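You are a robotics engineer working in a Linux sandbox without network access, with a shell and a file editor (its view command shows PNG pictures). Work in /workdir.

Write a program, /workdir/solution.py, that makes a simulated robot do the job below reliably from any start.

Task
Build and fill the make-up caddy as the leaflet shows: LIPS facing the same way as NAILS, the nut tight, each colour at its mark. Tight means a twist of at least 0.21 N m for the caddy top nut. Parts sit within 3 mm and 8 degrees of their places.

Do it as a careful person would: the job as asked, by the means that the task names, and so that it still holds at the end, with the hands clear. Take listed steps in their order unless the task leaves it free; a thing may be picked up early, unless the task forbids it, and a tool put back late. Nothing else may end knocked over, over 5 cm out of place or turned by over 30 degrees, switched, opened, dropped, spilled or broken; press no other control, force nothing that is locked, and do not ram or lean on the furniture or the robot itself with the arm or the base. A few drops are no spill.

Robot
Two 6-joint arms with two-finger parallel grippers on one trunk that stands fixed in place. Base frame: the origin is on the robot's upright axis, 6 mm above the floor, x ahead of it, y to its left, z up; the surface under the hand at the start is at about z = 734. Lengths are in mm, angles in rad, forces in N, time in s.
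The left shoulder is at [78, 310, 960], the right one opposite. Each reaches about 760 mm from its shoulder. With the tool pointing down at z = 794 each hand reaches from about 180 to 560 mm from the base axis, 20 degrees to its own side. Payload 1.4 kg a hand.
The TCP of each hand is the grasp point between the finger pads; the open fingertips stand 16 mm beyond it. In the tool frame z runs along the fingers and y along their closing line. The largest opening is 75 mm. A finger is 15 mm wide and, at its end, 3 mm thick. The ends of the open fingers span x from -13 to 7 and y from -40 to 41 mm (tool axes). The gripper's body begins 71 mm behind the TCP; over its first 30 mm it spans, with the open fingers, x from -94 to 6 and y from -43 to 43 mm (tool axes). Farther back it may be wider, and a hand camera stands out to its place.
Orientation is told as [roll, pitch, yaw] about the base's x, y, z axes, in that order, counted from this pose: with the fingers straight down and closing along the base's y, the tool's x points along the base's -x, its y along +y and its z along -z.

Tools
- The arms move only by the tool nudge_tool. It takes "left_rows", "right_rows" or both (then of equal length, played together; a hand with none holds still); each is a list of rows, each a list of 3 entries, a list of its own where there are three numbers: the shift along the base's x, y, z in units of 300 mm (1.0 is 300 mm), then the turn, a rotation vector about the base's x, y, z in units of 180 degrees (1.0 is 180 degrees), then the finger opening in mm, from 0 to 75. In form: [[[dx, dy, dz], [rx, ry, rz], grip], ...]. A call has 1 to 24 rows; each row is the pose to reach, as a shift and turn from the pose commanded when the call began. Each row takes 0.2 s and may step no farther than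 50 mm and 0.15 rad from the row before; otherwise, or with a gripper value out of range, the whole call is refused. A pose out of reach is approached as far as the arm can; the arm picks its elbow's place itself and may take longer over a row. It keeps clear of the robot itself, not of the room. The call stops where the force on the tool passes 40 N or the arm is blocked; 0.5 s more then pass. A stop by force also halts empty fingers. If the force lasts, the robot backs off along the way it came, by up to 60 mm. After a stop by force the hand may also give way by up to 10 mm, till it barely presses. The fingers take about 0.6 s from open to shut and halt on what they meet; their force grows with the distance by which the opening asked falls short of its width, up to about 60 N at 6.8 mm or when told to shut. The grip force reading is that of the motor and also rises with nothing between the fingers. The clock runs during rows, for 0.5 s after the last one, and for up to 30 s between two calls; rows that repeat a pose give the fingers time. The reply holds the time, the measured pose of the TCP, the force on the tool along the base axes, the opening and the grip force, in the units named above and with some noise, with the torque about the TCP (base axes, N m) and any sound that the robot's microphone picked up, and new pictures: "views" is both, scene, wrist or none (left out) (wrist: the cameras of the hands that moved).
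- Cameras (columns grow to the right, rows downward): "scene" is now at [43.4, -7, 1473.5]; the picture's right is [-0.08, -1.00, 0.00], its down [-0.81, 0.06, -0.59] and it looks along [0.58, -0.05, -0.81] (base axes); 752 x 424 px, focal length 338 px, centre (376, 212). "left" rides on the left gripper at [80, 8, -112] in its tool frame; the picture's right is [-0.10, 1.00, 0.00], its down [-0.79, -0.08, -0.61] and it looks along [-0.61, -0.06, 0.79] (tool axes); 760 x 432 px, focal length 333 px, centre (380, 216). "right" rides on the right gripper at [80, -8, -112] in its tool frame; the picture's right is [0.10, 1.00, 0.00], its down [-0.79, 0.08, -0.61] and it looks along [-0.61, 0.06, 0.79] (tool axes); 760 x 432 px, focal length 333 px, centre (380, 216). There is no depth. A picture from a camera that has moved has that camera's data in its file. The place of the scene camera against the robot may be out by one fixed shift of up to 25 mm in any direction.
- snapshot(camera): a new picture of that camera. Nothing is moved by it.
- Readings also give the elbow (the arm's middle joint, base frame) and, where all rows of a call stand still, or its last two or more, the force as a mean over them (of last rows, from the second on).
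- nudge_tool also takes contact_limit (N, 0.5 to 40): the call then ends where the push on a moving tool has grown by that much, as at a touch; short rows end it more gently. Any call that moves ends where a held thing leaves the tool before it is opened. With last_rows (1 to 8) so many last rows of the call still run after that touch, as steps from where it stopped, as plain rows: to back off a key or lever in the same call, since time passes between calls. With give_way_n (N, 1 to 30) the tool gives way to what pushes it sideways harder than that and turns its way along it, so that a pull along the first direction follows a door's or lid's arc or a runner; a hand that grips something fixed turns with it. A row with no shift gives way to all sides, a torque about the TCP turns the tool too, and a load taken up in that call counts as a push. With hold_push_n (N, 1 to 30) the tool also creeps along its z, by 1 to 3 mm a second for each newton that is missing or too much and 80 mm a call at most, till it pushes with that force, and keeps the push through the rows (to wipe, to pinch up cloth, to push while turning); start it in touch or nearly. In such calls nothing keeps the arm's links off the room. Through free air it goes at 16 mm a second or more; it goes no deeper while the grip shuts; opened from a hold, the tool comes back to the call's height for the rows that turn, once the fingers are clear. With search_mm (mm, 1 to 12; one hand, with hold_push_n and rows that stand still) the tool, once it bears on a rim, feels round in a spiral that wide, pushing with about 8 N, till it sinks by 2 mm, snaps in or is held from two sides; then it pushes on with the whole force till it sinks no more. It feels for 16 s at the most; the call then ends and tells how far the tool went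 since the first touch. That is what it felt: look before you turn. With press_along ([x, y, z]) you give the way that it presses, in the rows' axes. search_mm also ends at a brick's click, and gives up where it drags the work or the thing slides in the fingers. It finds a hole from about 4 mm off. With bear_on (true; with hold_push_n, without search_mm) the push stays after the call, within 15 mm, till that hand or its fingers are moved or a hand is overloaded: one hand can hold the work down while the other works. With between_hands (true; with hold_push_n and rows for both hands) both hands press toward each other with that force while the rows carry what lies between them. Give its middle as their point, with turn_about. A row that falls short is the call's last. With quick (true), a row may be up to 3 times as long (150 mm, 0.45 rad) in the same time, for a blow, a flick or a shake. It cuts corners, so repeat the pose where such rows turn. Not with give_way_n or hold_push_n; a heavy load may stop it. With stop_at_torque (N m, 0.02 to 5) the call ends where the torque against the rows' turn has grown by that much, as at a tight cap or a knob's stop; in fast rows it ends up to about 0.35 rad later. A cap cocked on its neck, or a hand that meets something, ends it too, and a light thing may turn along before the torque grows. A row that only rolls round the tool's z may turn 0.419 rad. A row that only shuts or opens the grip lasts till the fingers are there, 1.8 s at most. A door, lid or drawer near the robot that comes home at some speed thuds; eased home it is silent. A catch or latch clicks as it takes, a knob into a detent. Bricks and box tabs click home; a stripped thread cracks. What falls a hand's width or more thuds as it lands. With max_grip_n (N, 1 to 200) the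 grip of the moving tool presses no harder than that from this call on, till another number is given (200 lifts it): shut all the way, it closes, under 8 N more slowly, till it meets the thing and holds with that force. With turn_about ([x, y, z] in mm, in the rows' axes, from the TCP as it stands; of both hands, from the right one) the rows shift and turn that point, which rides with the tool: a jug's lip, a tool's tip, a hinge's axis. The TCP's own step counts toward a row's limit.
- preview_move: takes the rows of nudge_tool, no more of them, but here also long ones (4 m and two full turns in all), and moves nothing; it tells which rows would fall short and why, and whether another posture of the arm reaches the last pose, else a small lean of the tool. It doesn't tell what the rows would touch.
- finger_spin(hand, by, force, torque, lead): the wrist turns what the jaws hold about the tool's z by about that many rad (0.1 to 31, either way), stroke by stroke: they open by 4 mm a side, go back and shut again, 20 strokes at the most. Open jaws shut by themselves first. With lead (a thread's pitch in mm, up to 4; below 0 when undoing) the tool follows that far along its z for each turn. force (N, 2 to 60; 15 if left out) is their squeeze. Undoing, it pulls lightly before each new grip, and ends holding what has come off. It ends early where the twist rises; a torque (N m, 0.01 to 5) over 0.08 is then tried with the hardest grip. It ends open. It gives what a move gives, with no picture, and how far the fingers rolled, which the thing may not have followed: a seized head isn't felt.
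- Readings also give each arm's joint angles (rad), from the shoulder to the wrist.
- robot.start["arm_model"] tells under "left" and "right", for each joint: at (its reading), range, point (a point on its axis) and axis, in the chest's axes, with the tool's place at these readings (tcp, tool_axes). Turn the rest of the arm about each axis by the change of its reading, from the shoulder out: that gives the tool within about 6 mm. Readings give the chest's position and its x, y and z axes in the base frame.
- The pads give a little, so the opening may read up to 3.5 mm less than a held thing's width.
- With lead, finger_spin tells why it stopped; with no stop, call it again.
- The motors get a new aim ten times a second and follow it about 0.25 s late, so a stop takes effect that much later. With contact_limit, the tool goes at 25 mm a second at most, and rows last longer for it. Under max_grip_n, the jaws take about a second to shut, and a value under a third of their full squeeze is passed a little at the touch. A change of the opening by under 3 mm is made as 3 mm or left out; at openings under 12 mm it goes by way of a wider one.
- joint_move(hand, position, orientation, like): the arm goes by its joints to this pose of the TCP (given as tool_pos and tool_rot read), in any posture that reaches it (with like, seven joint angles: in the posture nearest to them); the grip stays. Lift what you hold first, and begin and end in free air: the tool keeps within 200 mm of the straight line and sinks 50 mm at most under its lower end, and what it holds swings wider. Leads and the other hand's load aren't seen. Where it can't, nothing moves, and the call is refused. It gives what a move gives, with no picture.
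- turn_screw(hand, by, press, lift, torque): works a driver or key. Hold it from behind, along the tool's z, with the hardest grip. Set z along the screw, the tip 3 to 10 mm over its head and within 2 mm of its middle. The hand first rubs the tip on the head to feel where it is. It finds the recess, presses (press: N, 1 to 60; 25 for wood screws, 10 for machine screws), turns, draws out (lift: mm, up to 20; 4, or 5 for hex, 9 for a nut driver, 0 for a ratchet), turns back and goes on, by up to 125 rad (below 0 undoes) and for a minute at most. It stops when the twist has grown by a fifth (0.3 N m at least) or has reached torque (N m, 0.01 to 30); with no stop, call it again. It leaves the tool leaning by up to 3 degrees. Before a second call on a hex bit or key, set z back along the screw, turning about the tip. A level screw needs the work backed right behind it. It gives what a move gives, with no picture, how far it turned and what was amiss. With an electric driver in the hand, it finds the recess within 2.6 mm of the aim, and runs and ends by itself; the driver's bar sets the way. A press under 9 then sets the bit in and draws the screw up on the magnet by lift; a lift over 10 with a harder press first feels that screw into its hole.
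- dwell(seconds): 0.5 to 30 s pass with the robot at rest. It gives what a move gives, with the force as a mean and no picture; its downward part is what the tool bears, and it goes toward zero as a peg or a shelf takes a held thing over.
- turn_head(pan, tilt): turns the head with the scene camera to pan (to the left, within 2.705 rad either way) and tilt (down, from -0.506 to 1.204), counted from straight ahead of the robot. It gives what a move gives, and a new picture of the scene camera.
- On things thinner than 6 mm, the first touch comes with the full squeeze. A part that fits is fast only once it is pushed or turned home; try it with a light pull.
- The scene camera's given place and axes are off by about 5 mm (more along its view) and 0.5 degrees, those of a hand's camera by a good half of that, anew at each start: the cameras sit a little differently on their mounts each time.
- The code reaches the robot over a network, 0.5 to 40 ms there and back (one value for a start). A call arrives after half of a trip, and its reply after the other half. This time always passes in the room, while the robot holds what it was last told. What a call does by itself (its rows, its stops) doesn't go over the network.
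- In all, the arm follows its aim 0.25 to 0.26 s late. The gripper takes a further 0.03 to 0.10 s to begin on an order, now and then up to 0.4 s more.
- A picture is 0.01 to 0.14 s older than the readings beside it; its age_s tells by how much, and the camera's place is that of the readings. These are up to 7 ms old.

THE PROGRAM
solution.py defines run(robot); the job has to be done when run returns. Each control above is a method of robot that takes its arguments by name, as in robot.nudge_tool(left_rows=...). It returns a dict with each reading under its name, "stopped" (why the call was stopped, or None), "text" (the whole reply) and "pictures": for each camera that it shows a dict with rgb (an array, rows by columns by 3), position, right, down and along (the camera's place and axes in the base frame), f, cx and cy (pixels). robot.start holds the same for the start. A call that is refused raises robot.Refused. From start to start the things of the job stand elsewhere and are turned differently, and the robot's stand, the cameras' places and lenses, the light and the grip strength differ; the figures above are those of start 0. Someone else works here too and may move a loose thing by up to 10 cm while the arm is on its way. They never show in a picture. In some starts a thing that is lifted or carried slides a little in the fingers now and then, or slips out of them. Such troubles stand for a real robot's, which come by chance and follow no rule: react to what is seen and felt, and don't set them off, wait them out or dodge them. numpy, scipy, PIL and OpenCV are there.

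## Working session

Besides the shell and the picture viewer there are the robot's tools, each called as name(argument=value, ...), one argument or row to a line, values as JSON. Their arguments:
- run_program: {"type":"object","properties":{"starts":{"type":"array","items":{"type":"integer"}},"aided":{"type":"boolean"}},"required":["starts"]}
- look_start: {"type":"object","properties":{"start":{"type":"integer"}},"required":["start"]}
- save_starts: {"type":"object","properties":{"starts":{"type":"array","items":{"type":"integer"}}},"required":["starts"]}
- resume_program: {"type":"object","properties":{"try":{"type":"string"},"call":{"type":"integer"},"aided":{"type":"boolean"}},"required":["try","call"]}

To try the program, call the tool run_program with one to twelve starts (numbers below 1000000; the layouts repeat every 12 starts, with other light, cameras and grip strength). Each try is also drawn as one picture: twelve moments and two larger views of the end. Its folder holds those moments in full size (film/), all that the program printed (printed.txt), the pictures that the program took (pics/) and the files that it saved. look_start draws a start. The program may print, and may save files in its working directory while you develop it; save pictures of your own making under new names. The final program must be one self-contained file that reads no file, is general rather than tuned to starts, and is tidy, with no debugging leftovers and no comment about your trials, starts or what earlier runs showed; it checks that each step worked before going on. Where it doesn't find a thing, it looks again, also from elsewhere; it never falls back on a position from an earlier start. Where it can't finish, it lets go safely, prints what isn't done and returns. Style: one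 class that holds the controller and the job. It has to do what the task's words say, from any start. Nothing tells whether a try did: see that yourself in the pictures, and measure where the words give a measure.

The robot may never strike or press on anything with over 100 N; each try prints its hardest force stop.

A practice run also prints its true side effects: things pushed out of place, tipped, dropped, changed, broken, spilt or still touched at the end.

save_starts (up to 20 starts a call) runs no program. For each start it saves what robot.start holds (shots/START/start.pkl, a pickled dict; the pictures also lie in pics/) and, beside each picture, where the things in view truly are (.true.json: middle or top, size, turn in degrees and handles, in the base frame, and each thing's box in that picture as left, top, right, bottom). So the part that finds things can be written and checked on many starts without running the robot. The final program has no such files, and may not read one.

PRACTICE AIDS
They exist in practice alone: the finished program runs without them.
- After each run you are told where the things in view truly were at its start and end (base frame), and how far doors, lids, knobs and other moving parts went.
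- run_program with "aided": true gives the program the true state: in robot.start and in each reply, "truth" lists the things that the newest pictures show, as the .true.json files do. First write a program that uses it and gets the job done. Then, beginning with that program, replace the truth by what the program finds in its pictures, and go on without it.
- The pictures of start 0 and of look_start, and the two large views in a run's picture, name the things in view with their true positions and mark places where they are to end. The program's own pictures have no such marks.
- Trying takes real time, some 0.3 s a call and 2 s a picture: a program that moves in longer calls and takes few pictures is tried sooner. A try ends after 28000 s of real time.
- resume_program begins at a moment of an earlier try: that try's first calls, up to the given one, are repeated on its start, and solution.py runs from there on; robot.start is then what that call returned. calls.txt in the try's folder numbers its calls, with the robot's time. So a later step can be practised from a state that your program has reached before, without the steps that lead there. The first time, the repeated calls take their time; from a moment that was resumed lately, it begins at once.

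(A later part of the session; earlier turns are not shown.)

```bash
cd /workdir/dev && cat kin.py exlib.py mont.py sh.py
```

```text
import numpy as np
from scipy.spatial.transform import Rotation as Ro
DOWN=np.diag([-1.,1.,-1.])
LIM=np.array([[-2.58309,3.01942],[-1.53589,2.05949],[0.03491,3.05433],[-1.53589,1.53589],[0.03491,3.10669],[-2.05949,2.05949]])
def rv(v): return Ro.from_rotvec(v).as_matrix()
def lg(R): return Ro.from_matrix(R).as_rotvec()
def Rz(a): return rv([0,0,a])
def Ry(a): return rv([0,a,0])
def Rx(a): return rv([a,0,0])
def T(R=np.eye(3),p=(0,0,0)):
    M=np.eye(4);M[:3,:3]=R;M[:3,3]=p;return M
def inv(M): return T(M[:3,:3].T,-M[:3,:3].T@M[:3,3])
def fk(side,q):
    s=1 if side=='left' else -1
    M=T(Rz(-s*q[0]),(60,300*s,960))@T(Ry(q[1]),(20,0,0))@T(Ry(q[2]),(0,0,264))@T(Ry(q[3]),(-60,0,245))@T(Rx(-s*q[4]),(0,0,74))@T(Ry(q[5]))
    return M@T(np.array([[1,0,0],[0,0,s],[0,-s,0.]]).T,(44,-166.3*s,0))
def ik(side,M):
    s=1 if side=='left' else -1
    W=M[:3,3]-44*M[:3,0]-166.3*M[:3,2]-np.array([60,300*s,960])
    h=np.arctan2(W[1],W[0]);R=Rz(-h)@M[:3,:3];z=R[:,2]
    q5=np.arccos(np.clip(-s*z[1],-1,1));th=np.arctan2(z[0],z[2])%(2*np.pi)
    r=np.hypot(W[0],W[1])-20-74*np.sin(th);v=W[2]-74*np.cos(th)
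    L=np.hypot(60,245);c=(r*r+v*v-264**2-L*L)/(2*264*L)
    if abs(c)>1: return None
    e=np.arccos(c);q2=np.arctan2(r,v)-np.arctan2(L*np.sin(e),264+L*c);q3=e+np.arctan2(60,245)
    x=(Ry(th)@Rx(-s*q5)).T@R[:,0]
    return np.array([-s*h,q2,q3,th-q2-q3,q5,np.arctan2(-x[2],x[0])])
def ok(q,m=0.0): return q is not None and (q>LIM[:,0]+m).all() and (q<LIM[:,1]-m).all()
def pose(r,side): return T(Ro.from_euler('xyz',r[side+'_tool_rot']).as_matrix()@DOWN,r[side+'_tool_pos'])
def joints(r,side): return np.array(r[side+'_joint angles'])[[0,1,3,4,5,6]]
def campose(c): 
    R=np.array([c['right'],c['down'],c['along']]).T;u,_,v=np.linalg.svd(R);return T(u@v,c['position'])
def tool(p,yaw=0,tilt=0,spin=0,roll=0):
    d=np.radians
    return T(Rz(d(yaw))@Ry(-d(tilt))@Rx(d(roll))@Rz(d(spin))@DOWN,p)
import pickle,time
class X:
    def __init__(s,robot):
        s.r=robot;s.last=robot.start;s.cmd={h:pose(s.last,h) for h in('left','right')};s.grip={'left':75,'right':75};s.log=[('start',None,s.last,dict(s.cmd))]
    def call(s,name,tag=None,**k):
        r=getattr(s.r,name)(**k);s.log.append((name,tag,r,dict(s.cmd)))
        if 'left_tool_pos' in r or 'right_tool_pos' in r: s.last={**s.last,**r}
        return r
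    def go(s,h,M,grip=None,step=40,rstep=.13,hold=0,tag=None,**k):
        if grip is not None: s.grip[h]=grip
        while True:
            A=s.cmd[h];d=M[:3,3]-A[:3,3];w=lg(M[:3,:3]@A[:3,:3].T)
            n=max(1,int(np.ceil(max(np.linalg.norm(d)/step,np.linalg.norm(w)/rstep))));m=min(n,24-hold)
            rows=[[list(d*i/n/300),list(w*i/n/np.pi),s.grip[h]] for i in list(range(1,m+1))+[m]*hold]
            s.cmd[h]=T(rv(w*m/n)@A[:3,:3],A[:3,3]+d*m/n)
            r=s.call('nudge_tool',tag,**{h+'_rows':rows},**k)
            if r['stopped']: print('STOP',r['text']);return r
            if m==n: return r
    def snap(s,c,tag=None): return s.call('snapshot',tag,camera=c)
    def save(s): pickle.dump(s.log,open('log.pkl','wb'))
    def goq(s,h,M,grip=None,tag=None,**k):
        if grip is not None: s.grip[h]=grip
        q0=ik(h,s.cmd[h]);q1=ik(h,M);n=1
        while True:
            P=[fk(h,q0+(q1-q0)*i/n) for i in range(n+1)]
            if all(np.linalg.norm(a[:3,3]-b[:3,3])<42 and np.linalg.norm(lg(a[:3,:3]@b[:3,:3].T))<.14 for a,b in zip(P,P[1:])): break
            n+=1
        P=P[1:]
        while P:
            A=s.cmd[h];rows=[[list((B[:3,3]-A[:3,3])/300),list(lg(B[:3,:3]@A[:3,:3].T)/np.pi),s.grip[h]] for B in P[:20]]
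            s.cmd[h]=P[:20][-1];P=P[20:]
            r=s.call('nudge_tool',tag,**{h+'_rows':rows},**k)
            if r['stopped']: print('STOP',r['text']);return r
        return r
def thing(r,name): return [t for t in r['truth'] if name in t['name']]
np.set_printoptions(precision=3,suppress=True,linewidth=150)
import sys,cv2,numpy as np
def mont(ims,cols=2,out='v/a.png',sc=1):
    ims=[cv2.resize(i,None,fx=sc,fy=sc,interpolation=cv2.INTER_AREA if sc<1 else cv2.INTER_CUBIC) if sc!=1 else i for i in ims]
    h=max(i.shape[0] for i in ims);w=max(i.shape[1] for i in ims);rows=(len(ims)+cols-1)//cols
    o=np.zeros((rows*h,cols*w,3),np.uint8)
    for k,i in enumerate(ims): o[k//cols*h:k//cols*h+i.shape[0],k%cols*w:k%cols*w+i.shape[1]]=i
    cv2.imwrite(out,o)
if __name__=='__main__':
    mont([cv2.imread(f) for f in sys.argv[4:]],int(sys.argv[2]),sys.argv[1],float(sys.argv[3]))
from gf import *
UP=np.array([0,0,1.])
def rect(w,d,x=0,y=0): return np.array([[1,1],[-1,1],[-1,-1],[1,-1]])*[w/2,d/2]+[x,y]
def circle(r,x=0,y=0,n=24):
    a=np.arange(n)*2*np.pi/n;return np.c_[x+r*np.cos(a),y+r*np.sin(a)]
def rounded(w,d,r):
    a=np.linspace(0,np.pi/2,5)
    return np.vstack([c+r*np.c_[np.cos(a+k*np.pi/2),np.sin(a+k*np.pi/2)] for k,c in enumerate(rect(w-2*r,d-2*r))])
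def lift(o,z): return np.c_[o,np.full(len(o),z)]
def solid(lo,hi,bevel=0.,foot=1.,top=1.):
    nx=np.roll(lo,-1,0);side=unit(np.cross(nx-lo,hi-lo));up=unit(hi.mean(0)-lo.mean(0));E=[];n=len(lo)
    for i in range(n):
        E.append((lo[i],hi[i],side[i-1],side[i],bevel,1.))
        if top: E.append((hi[i],hi[(i+1)%n],up,side[i],bevel,top))
        if foot: E.append((lo[i],nx[i],-up,side[i],bevel,foot))
    N=np.vstack([side,up,-up]);return E,[np.c_[N,-(N*np.vstack([lo,hi[0],lo[0]])).sum(1)-bevel]]
def prism(o,z0,z1,**k): return solid(lift(o,z0),lift(o,z1),**k)
def line(o,z,w=1.):
    p=lift(o,z);return [(a,b,UP,UP,0,w) for a,b in zip(p,np.roll(p,-1,0))],[]
def shape(pieces,step=3.01):
    S=[];solids=[]
    for E,so in pieces:
        solids+=so
        for a,b,n1,n2,r,w in E:
            L=np.linalg.norm(b-a);n=max(1,int(L/step));t=(np.arange(n)+.5)/n
            S+=[np.r_[a+(b-a)*x,(b-a)/L,n1,n2,r,w,L/n,len(solids)-1] for x in t]
    S=np.array(S);return NS(P=S[:,:3],D=S[:,3:6],N1=S[:,6:9],N2=S[:,9:12],r=S[:,12],w=S[:,13],len=S[:,14],own=S[:,15],solids=solids)
G0=dict(bH=20,bR=12,px=70,py=68,pw=31,s0=13.6,s1=86.4,sw=6.8,dx=34,dy=73,dr=8,postw=12,posth=106,studr=4,studh=124.3,
 tR=8,tx=40,ty=29,tw=21,th=12.8,my=44.5,mw=22,md=6,tW=120,tD=100,tH=18,dvx=-3,dvz=43,dvL=72,dvH=85,dvT=6,vH=40,vb=2,vr0=8,vr1=7,vW=30,vT=74,lb=1.5,lW=20,lT=74,nr=14,nH=24,nb=1.5,
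 trayh=6,b0=2.5,pb=1.5,db=1,vc=42,t0=.5,n0=1,f=0,k1=0,ox=0,oy=0,bW=210,bD=200)
def shapes(g):
    g=NS(**g);q=[(1,1),(1,-1),(-1,1),(-1,-1)];m,l=(g.s0+g.s1)/2,g.s1-g.s0
    base=[prism(rounded(g.bW,g.bD,g.bR),g.b0,g.bH,foot=.3)]+[line(rect(g.pw,g.pw,a*g.px,b*g.py),g.bH) for a,b in q]+[line(circle(g.dr,a*g.dx,b*g.dy,16),g.bH) for a,b in q]
    base+=[line(rect(l,g.sw,a*m,0),g.bH) for a in(1,-1)]+[line(rect(g.sw,l,0,a*m),g.bH) for a in(1,-1)]+[prism(rect(12-2*g.pb,12-2*g.pb),g.bH,g.posth-g.pb,bevel=g.pb,foot=0),prism(circle(g.studr,n=12),g.posth,g.studh,foot=0)]
    tier=[prism(rounded(g.tW,g.tD,g.tR),g.t0,g.tH),line(rect(g.th,g.th),g.tH)]
    for a in(-1,0,1):
        for b in(-1,1): tier+=[line(rect(g.tw,g.tw,a*g.tx,b*g.ty),g.tH),line(rect(g.mw,g.md,a*g.tx,b*g.my),g.tH,.3)]
    e=g.dvL/2-g.db;o=np.array([[-e,0,g.db],[e,0,g.db],[e,0,g.dvz],[g.dvx,0,g.dvH-g.db],[-e,0,g.dvH-g.db]])
    return dict(base=shape(base),tier=shape(tier),divider=shape([solid(o+[0,g.dvT/2-g.db,0],o-[0,g.dvT/2-g.db,0],bevel=g.db)]),
      varnish=shape([prism(rect(g.vW-2*g.vb,g.vW-2*g.vb),g.vb,g.vH-g.vb,bevel=g.vb),solid(lift(circle(g.vr0),g.vc),lift(circle(g.vr1),g.vT))]),
      lipstick=shape([prism(rect(g.lW-2*g.lb,g.lW-2*g.lb),9,g.lT-g.lb,bevel=g.lb,foot=0)]),nut=shape([prism(circle(g.nr-g.nb),g.n0,g.nH-g.nb,bevel=g.nb)]))
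def outline(s,eye):
    v=unit(eye-s.P);a,b=(v*s.N1).sum(1),(v*s.N2).sum(1);cs=(s.N1*s.N2).sum(1);sil=a*b<0
    ok=sil|((np.minimum(a,b)>.12)&((cs<.85)|(cs>.9999)))
    n=unit(np.cross(v,s.D));n*=np.sign((n*(s.N1+s.N2)).sum(1))[:,None]
    P=s.P+s.r[:,None]*np.where(sil[:,None],n,unit(s.N1+s.N2))
    return P,ok*s.w*np.where(sil|(s.r==0),1,.1)
def hidden(pl,eye,P):
    a=pl[:,:3]@eye+pl[:,3];d=(P-eye)@pl[:,:3].T;d=np.where(np.abs(d)<1e-9,1e-9,d);t=-a/d
    return np.where(d<0,t,0).max(1).clip(0)<np.minimum(np.where(d>0,t,1).min(1),.995)
def gmask(h,gap,mount,c):
    m=np.zeros((432,760),np.uint8);A=inv(CAM[h]@ex(mount))
    F=np.array([[7,0,15.5],[7,3,15.5],[-4,0,15.5],[7,7.6,-12],[-30,0,-12],[7,0,-12],[7,27,-56],[7,0,-56],[-70,0,-56]])
    for sg in(1,-1):
        for f in(F[:6],F[3:]): cv2.fillConvexPoly(m,cv2.convexHull(proj(c,app(A,(f+[0,gap/2,0])*[1,sg,1])).round().astype(np.int32)),1)
    f=np.array([[x,y*max(gap/2+27,48),z] for x in(7,-60) for y in(1,-1) for z in(-52,-100)]);cv2.fillConvexPoly(m,cv2.convexHull(proj(c,app(A,f)).round().astype(np.int32)),1)
    m[[0,-1]]=1;m[:,[0,-1]]=1
    return cv2.dilate(m,np.ones((9,9)))
```

```bash
cd /workdir/dev && cat gf.py g4.py g9.py; cat g7.py
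```

```text
"""dev geometry fitter"""
import sys;sys.path.insert(0,'dev')
from kin import *
from mont import mont
import pickle,cv2,json,glob
from types import SimpleNamespace as NS
np.set_printoptions(precision=2,suppress=True,linewidth=170)
def unit(v): return v/np.maximum(np.linalg.norm(v,axis=-1,keepdims=True),1e-12)
def app(M,P): return P@M[:3,:3].T+M[:3,3]
def ex(d): return T(rv(d[3:]),d[:3])
def dlog(M): return np.r_[M[:3,3],lg(M[:3,:3])]
def proj(c,P): return P[...,:2]/np.maximum(P[...,2:],1)*c['f']+[c['cx']-.5,c['cy']-.5]
def jac(c,P,n):
    z=P[:,2:];g=c['f']*np.c_[n/z,-(n*P[:,:2]).sum(1,keepdims=True)/z**2];return g
def peaks(c,uv,t,R,k=3,half=2):
    if 'fl' not in c: c['fl']=cv2.GaussianBlur(c['rgb'].astype(np.float32),(0,0),.6)
    n=np.c_[t[:,1],-t[:,0]];s=np.arange(-R-1,R+1.01,.5);a=0
    for o in range(-half,half+1):
        m=(uv[:,None]+o*t[:,None]+s[None,:,None]*n[:,None]).astype(np.float32)
        a=a+cv2.remap(c['fl'],m[...,0],m[...,1],cv2.INTER_CUBIC,borderMode=cv2.BORDER_REPLICATE)
    a/=2*half+1
    g=np.linalg.norm(a[:,2:]-a[:,:-2],axis=2);l,m,r=g[:,:-2],g[:,1:-1],g[:,2:]
    st=np.where((m>=l)&(m>r),m,0);pos=s[2:-2]+.25*(l-r)/np.minimum(l-2*m+r,-1e-6)
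    i=np.argsort(-st,1)[:,:k];return np.take_along_axis(pos,i,1),np.take_along_axis(st,i,1),n
def pick(pos,st,sig,thr=5):
    sc=np.minimum(st,25)*(st>thr)/(1+(pos/sig)**2);i=sc.argmax(1);r=np.arange(len(i));return pos[r,i]*(sc[r,i]>0),np.minimum(st[r,i]/20,1)*(sc[r,i]>0)
def draw(c,uv,col=None,k=2,gamma=1):
    im=cv2.resize(((c['rgb'][:,:,::-1]/255.)**gamma*255).astype(np.uint8),None,fx=k,fy=k,interpolation=cv2.INTER_CUBIC)
    for i,p in enumerate(uv):
        x,y=((p+.5)*k).astype(int)
        if 0<=x<im.shape[1] and 0<=y<im.shape[0]: cv2.circle(im,(x,y),1,(0,0,255) if col is None or not col[i] else (0,200,0),-1)
    return im
CAM={'left':T(np.array([[-.099,.995,0],[-.787,-.0785,-.612],[-.609,-.0605,.791]]).T,(81.3,7.3,-110.7)),'right':T(np.array([[.097,.995,0],[-.787,.0767,-.612],[-.609,.0594,.791]]).T,(79.75,-6.9,-110.9))}
for h in CAM: u,_,v=np.linalg.svd(CAM[h][:3,:3]);CAM[h][:3,:3]=u@v
from gf import *
V=[]
for s in range(20):
    d=pickle.load(open(f'shots/{s}/start.pkl','rb'))
    for h in CAM: V.append((s,h,d[h+'_finger_gap'],d['pictures'][h]))
for s in(2,3,5):
  L=pickle.load(open(f'runs/003_start{s}/log.pkl','rb'))
  for h in CAM: V+=[(s,h,L[i-1][2][h+'_finger_gap'],r['pictures'][h]) for i,(n,t,r,c) in enumerate(L) if t=='grip' and h in r['pictures']]
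Z=np.array([12,3,-5,-12,-19,-28,-36,-44,-52.]);ZB=np.array([10,0,-12,-24,-36.])
g0=np.r_[np.full(9,7.),[2.7,4.2,5.7,7.2,10,14,17,20,23],[-6,-11,-20,-30,-42],np.zeros(5),[7,14.5,1.2]]
gs=np.r_[np.full(9,1.5),np.full(9,2),np.full(5,10),np.full(5,1.),[.05,3,.01]]
def model(g,gap,cy):
    P=[];D=[]
    for sg in(-1,1):
        lines=[np.c_[g[:9],g[9:18],Z]]
        if gap/2-sg*cy>8: lines.append(np.c_[g[18:23],g[23:28],ZB])
        for l in lines:
            l=(l+[0,gap/2,0])*[1,sg,1]
            for a,b in zip(l,l[1:]):
                for t in(.17,.5,.83): P.append(a+(b-a)*t);D.append(b-a)
        for k in range(3): P.append([g[28],sg*(gap/2+g[30]),g[29]]);D.append([0,1,0])
    return np.array(P),unit(np.array(D,float))
keys=sorted({(s,h) for s,h,_,_ in V});m=np.zeros((len(keys),6));g=g0.copy();ng=len(g);ms=np.array([2,2,2,.004,.004,.004])
# coarse
for s,h,gap,c in V[:40]:
    P,D=model(g,gap,CAM[h][1,3]);best=[]
    gr=cv2.GaussianBlur(np.log(c['rgb'].astype(np.float32).mean(2)+10),(0,0),1.5);gx,gy=cv2.Sobel(gr,-1,1,0),cv2.Sobel(gr,-1,0,1)
    for d in np.mgrid[-6:6.1:1,-6:6.1:1,-6:6.1:2].reshape(3,-1).T:
        Q=app(inv(CAM[h]),P)-d;uv=proj(c,Q);t=unit(proj(c,Q+D@CAM[h][:3,:3])-uv);i=np.round(uv).astype(int)
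        best.append((np.minimum(np.abs(gx[i[:,1],i[:,0]]*t[:,1]-gy[i[:,1],i[:,0]]*t[:,0]),1.5).sum(),tuple(d)))
    m[keys.index((s,h)),:3]=max(best)[1]
for it,sig in enumerate([4,3,2,2,1.5,1,1,.7,.7,.5,.5,.5]):
    H=np.diag(np.r_[1/gs**2,np.tile(1/ms**2,len(keys))]);b=H@np.r_[g0-g,-m.ravel()];rs=[];ims=[]
    for s,h,gap,c in V:
        k=keys.index((s,h));A=inv(CAM[h]@ex(m[k]));P,D=model(g,gap,CAM[h][1,3]);Q=app(A,P);uv=proj(c,Q);t=unit(proj(c,app(A,P+D))-uv)
        pos,st,n=peaks(c,uv,t,int(3*sig+2),half=1);r,w=pick(pos,st,sig*2);w=w/(1+(r/sig)**2)**2/.5**2
        G=jac(c,Q,n);J=np.c_[np.array([((model(g+e,gap,CAM[h][1,3])[0]-P)@A[:3,:3].T*G).sum(1) for e in np.eye(ng)]).T,-G,-np.cross(Q,G)]
        ix=np.r_[:ng,ng+6*k:ng+6*k+6];H[np.ix_(ix,ix)]+=J.T@(J*w[:,None]);b[ix]+=J.T@(w*r);rs.append(np.median(np.abs(r)))
        if it==11 and s==3 and h=='left': ims.append(draw(c,uv,np.abs(r)<.5,2,.6)[300:750,300:1250])
    d=np.linalg.solve(H,b);g+=d[:ng];m+=d[ng:].reshape(-1,6)
print(np.array(rs));print(np.c_[g[:9],g[9:18],Z].T,np.c_[g[18:23],g[23:28],ZB].T,g[28:],sep='\n')
for j in(0,1): print(m[j::2].mean(0)*[1,1,1,1e3,1e3,1e3],m[j::2].std(0)*[1,1,1,1e3,1e3,1e3])
print(np.sqrt(np.diag(np.linalg.inv(H)))[ng:].reshape(-1,6)[[0,4]]*[1,1,1,1e3,1e3,1e3])
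pickle.dump({k:v for k,v in zip(keys,m)},open('dev/mounts.pkl','wb'))
mont([ims[0],ims[3]],2,'v/a.png',.8)
from sh import *
from scipy.optimize import least_squares
runs=pickle.load(open('dev/ba2.pkl','rb'));D=pickle.load(open('dev/arm.pkl','rb'))
L=pickle.load(open('runs/003_start2/log.pkl','rb'));rs=[r for n,t,r,c in L if n=='dwell'][3:20]
def bestq(r,h):
    def f(q):
        M=fk(h,q);P=pose(r,h);s=1 if h=='left' else -1
        el=Rz(-s*q[0])@([20,0,0]+Ry(q[1])@[0,0,264])+[60,300*s,960]
        return np.r_[(q-joints(r,h))/.0006,(M[:3,3]-P[:3,3])/.1,lg(M[:3,:3]@P[:3,:3].T)/.001,(el-r[h+'_elbow'])/.1]
    return least_squares(f,joints(r,h)).x
i=0
for s,obs,V in runs:
    for h in CAM: D[i].q=np.array([bestq(v.r,h) for v in V if v.h==h]);i+=1
pickle.dump(D,open('dev/arm.pkl','wb'))
def frames(h,q):
    s=1 if h=='left' else -1;F=[T(Rz(-s*q[0]),(60,300*s,960))]
    for M in(T(Ry(q[1]),(20,0,0)),T(Ry(q[2]),(0,0,264)),T(Ry(q[3]),(-60,0,245)),T(Rx(-s*q[4]),(0,0,74)),T(Ry(q[5]))):F.append(F[-1]@M)
    F=np.array(F);ax=np.array([-s*F[0,:3,2],F[1,:3,1],F[2,:3,1],F[3,:3,1],-s*F[4,:3,0],F[5,:3,1]]);return F[:,:3,3],ax
def grav(h,q):
    p,ax=frames(h,q);M=fk(h,q);ms=[(1,1.5,(p[1]+p[2])/2),(2,1.0,(p[2]+p[3])/2),(3,.47,(p[3]+p[4])/2),(4,.4,p[4]),(5,.7,p[4]+M[:3,2]*70+M[:3,0]*10)]
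    return np.array([sum(np.cross(c-p[j],[0,0,-9.81*m])@ax[j] for k,m,c in ms if k>=j)/1e3 for j in range(6)])
S=dict(off=[.04]*6,base=[3,3,3,.03,.03,.001],tool=[2,2,2,.02,.02,.02],grav=[0,.003,.003,.02,.02,.02],lash=[.005]*6,scale=[.02]*6,lashg=[0,0,0,.005,.005,0],sin=[.02]*6,cos=[.02]*6,sin2=[.01]*6,cos2=[.01]*6,b0=[1,1,.5,0,0,.008],t0=[.4,.4,.4,.002,.002,.002])
def model(d,i,p):
    q=d.q[i];g=d.g[i];z=np.zeros(6);G=lambda k:p.get(k,z)
    return d.B@ex(G('b0'))@inv(d.B)@T(p=(60,300 if d.h=='left' else -300,920))@ex(G('base'))@T(p=(-60,-300 if d.h=='left' else 300,-920))@fk(d.h,q+G('off')+G('grav')*g+G('lash')*np.tanh((q-d.cmd[i])/.003)+G('scale')*(q-d.q.mean(0))+G('lashg')*np.tanh(g/.05)+G('sin')*np.sin(q)+G('cos')*np.cos(q)+G('sin2')*np.sin(2*q)+G('cos2')*np.cos(2*q))@ex(G('tool'))@CAM[d.h]@ex(d.m+G('t0'))
if __name__=='__main__':
  for d in D: d.g=np.array([grav(d.h,q) for q in d.q])
  for ks in sys.argv[1:]:
    show=ks.endswith('!');ks=ks.strip('!').split(',')+['b0','t0'];print(ks);out=[]
    for d in D:
        un=lambda x:{k:x[6*i:6*i+6]*S[k] for i,k in enumerate(ks)}
        res=lambda x:np.array([dlog(CAM[d.h]@inv(model(d,i,un(x)))@d.C[i]@inv(CAM[d.h])) for i in range(len(d.q))])
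        x=least_squares(lambda x:np.r_[x,(res(x)/[.3,.3,.3,.0015,.0015,.0015]).ravel()],np.zeros(6*len(ks)),max_nfev=4).x
        out.append(res(x).std(0)*[1,1,1,1e3,1e3,1e3])
        if show: print('  ',*[f'{k} {v*([1,1,1,1e3,1e3,1e3] if k in("base","tool") else 1e3)}' for k,v in un(x).items() if k[-1]!='0'])
    print(*out)
src=open('dev/g5.py').read();exec(src[:src.index('runs=[]')]);exec(src[src.index('def samples'):src.index('S=shapes(g)\nfor')])
runs=pickle.load(open('dev/ba1.pkl','rb'));ng=len(names)
G0.update(bH=22.2,pw=31.3,sw=6.6,dx=33.6,dy=73.5,postw=12,posth=106,tw=20.7,th=12.5,md=5.5,my=45,dvz=40,vH=40,nH=25,vb=3);g.update(G0)
for n in('vW','dvL','lW'): gs[names.index(n)]=.01
gs[names.index('bH')]=.001
for s,obs,V in runs:
    V[:]=[v for v in V if np.median(np.abs(v.res))<.3]
    for v in V: v.C[2,3]+=2.24
    for o in obs[1:]: o.M[2,3]=o.M0[2,3]=obs[0].M[2,3]+(18 if o.k=='tier' else 6)

for it,sig in enumerate((2,1.5,1,1,.7,.7,.5,.5,.4,.4,.4,.4)):
    S=shapes(g);SP=[shapes({**g,n:g[n]+1e-5}) for n in names];N=ng+6*sum(len(o)+len(V) for s,o,V in runs);H=np.zeros((N,N));b=np.zeros(N);H[:ng,:ng]=np.diag(1/gs**2);b[:ng]=[(G0[n]-g[n])/s**2 for n,s in zip(names,gs)];o0=ng
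    dep={k:[i for i,n in enumerate(names) if n in('f','k1','ox','oy') or not np.array_equal(SP[i][k].P,S[k].P)] for k in S}
    for s,obs,V in runs:
        for j,o in enumerate(obs):
            o.i=o0+6*j;w=1/np.array([1e-4]*3+[1e-6]*3 if o.k=='base' else [2,2,.1,1e-4,1e-4,.02])**2;H[o.i:o.i+6,o.i:o.i+6]+=np.diag(w);b[o.i:o.i+6]+=w*dlog(inv(o.M)@o.M0)
        o0+=6*len(obs)
        for v in V:
            v.i=o0;o0+=6;H[v.i:o0,v.i:o0]+=np.diag([.1]*3+[1e3]*3);v.uv=[];v.res=[];v.H=np.zeros((6,6))
            for j,ix,Q,uv,t,w in samples(v,obs,S):
                o=obs[j];A=inv(v.C)@o.M;pos,st,n=peaks(v.c,uv,t,int(2*sig+2),half=1);r,w2=pick(pos,st,sig*2);w=w*w2/(1+(r/sig)**2)**2/.3**2;G=jac(v.c,Q,n);Go=G@A[:3,:3];eye=inv(A)[:3,3]
                J=np.c_[np.array([((cam(v.c,app(A,outline(SP[i][o.k],eye)[0][ix]),{**g,names[i]:g[names[i]]+1e-5})-uv)*n).sum(1)/1e-5 for i in dep[o.k]]).T,Go,np.cross(app(inv(A),Q),Go),-G,-np.cross(Q,G)]
                k=np.r_[dep[o.k],o.i:o.i+6,v.i:v.i+6];Hh=J.T@(J*w[:,None]);H[np.ix_(k,k)]+=Hh;b[k]+=J.T@(w*r);v.uv+=list(uv);v.res+=list(np.where(w2>0,r,9));v.H+=Hh[-6:,-6:]
            del v.c['fl']
    d=np.linalg.solve(H,b)*1.3
    for i,n in enumerate(names): g[n]+=d[i]
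    for s,obs,V in runs:
        for o in obs:o.M=o.M@ex(d[o.i:o.i+6])
        for v in V:v.C=v.C@ex(d[v.i:v.i+6])
print({n:round(float(x),4 if n in('f','k1') else 2) for n,x in g.items()})
for s,obs,V in runs:
    print(np.array([np.median(np.abs(v.res)) for v in V]));print([(o.k[0],round(float(o.M[2,3]-obs[0].M[2,3]),1)) for o in obs])
pickle.dump(runs,open('dev/ba3.pkl','wb'))
```

View /workdir/start0/pics/000_scene.png

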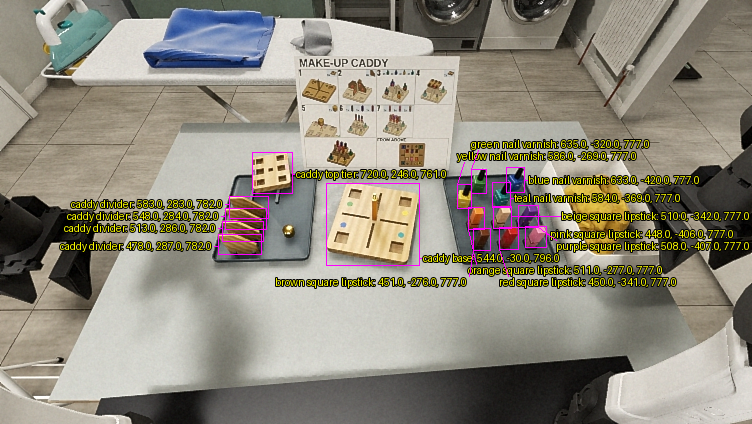

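```bash
cd /workdir && ls runs && ls runs/002_start0/pics/*.png | wc -l && ls runs/002_start0/pics/*.png | tr '\n' ' ' | sed 's#runs/002_start0/pics/##g'; cat shots/0/pics/*scene*.true.json | head -c 1500; cat dev/e4.py | head -40
```

```text
002_start0
003_start2
003_start3
003_start5
004_start0
005_start5
006_start1
006_start4
007_start4
17
000_left.png 000_right.png 000_scene.png 002_left.png 006_left.png 008_left.png 010_left.png 013_left.png 015_left.png 017_left.png 021_right.png 023_right.png 026_right.png 028_right.png 030_right.png 032_right.png 033_scene.png {"time_s": 0.0, "things": [{"name": "caddy base", "centre": [544.0, -30.0, 796.0], "size": [210.0, 200.0, 124.0], "yaw": -16.0, "tilt": 0, "foot_top_z": [734.0, 858.0], "box": [326, 183, 419, 265]}, {"name": "caddy divider", "centre": [478.0, 287.0, 782.0], "size": [72.0, 6.0, 85.0], "yaw": -93.0, "tilt": 0, "foot_top_z": [740.0, 825.0], "box": [218, 234, 261, 254]}, {"name": "caddy divider", "centre": [513.0, 286.0, 782.0], "size": [72.0, 6.0, 85.0], "yaw": -93.0, "tilt": 0, "foot_top_z": [740.0, 825.0], "box": [222, 221, 263, 241]}, {"name": "caddy divider", "centre": [548.0, 284.0, 782.0], "size": [72.0, 6.0, 85.0], "yaw": -93.0, "tilt": 0, "foot_top_z": [740.0, 825.0], "box": [225, 208, 266, 229]}, {"name": "caddy divider", "centre": [583.0, 283.0, 782.0], "size": [72.0, 6.0, 85.0], "yaw": -93.0, "tilt": 0, "foot_top_z": [740.0, 825.0], "box": [229, 196, 268, 218]}, {"name": "teal nail varnish", "centre": [584.0, -369.0, 777.0], "size": [30.0, 30.0, 74.0], "yaw": -83.0, "tilt": 0, "foot_top_z": [740.0, 814.0], "box": [492, 182, 510, 207]}, {"name": "yellow nail varnish", "centre": [586.0, -269.0, 777.0], "size": [30.0, 30.0, 74.0], "yaw": -103.0, "tilt": 0, "foot_top_z": [740.0, 814.0], "box": [457, 184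, 471, 208]}, {"name": "blue nail varnish", "centre": [633.0, -420.0, 777.0], "size": [30.0, 30.0, 74.0], "yaw": -76.0, "tilt": 0, "foot_top_z": [740.0, 814.0], "box": [506, 167, 524, 192]}, {"name": "green nail varnish", "centre": [635.0, -320.0, 777.0], "size": [30.0, 30.def run(robot):
    x=X(robot);h='left'
    def p(r): print(r['t'],r[h+'_tool_pos'],r[h+'_contact_force'],r[h+'_ft_torque'],r[h+'_finger_gap'],r[h+'_grip_force'],[(t['centre'],t['yaw'],t['tilt']) for t in thing(r,'base')])
    try:
        b=np.array(thing(robot.start,'base')[0]['centre']);b[2]+=62-40
        x.goq(h,tool(b+[-5,5,100],-45,20));x.snap(h)
        p(x.go(h,tool(b+[-5,5,0],-45,20),step=20));x.snap(h)
        p(x.go(h,x.cmd[h],grip=0,hold=4));x.snap(h)
        for i in range(5): p(x.go(h,T(p=[-20,0,0])@x.cmd[h],step=5))
        for i in range(5):
            M=x.cmd[h].copy();M[:3,:3]=Rz(.2)@M[:3,:3];p(x.go(h,M,rstep=.04))
        for i in range(4): p(x.go(h,T(p=[0,0,8])@x.cmd[h],step=5))
        x.snap(h)
        for i in range(4): p(x.go(h,T(p=[0,0,-8])@x.cmd[h],step=5))
        p(x.go(h,x.cmd[h],grip=75,hold=4));p(x.go(h,T(p=[0,0,100])@x.cmd[h]));x.snap('scene')
    finally: x.save()
```

```bash
cd /workdir && P=runs/002_start0/pics; python3 dev/mont.py v/a.png 2 1 $P/002_left.png $P/006_left.png $P/010_left.png $P/015_left.png $P/023_right.png $P/028_right.png
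```

```text
(no output)
```

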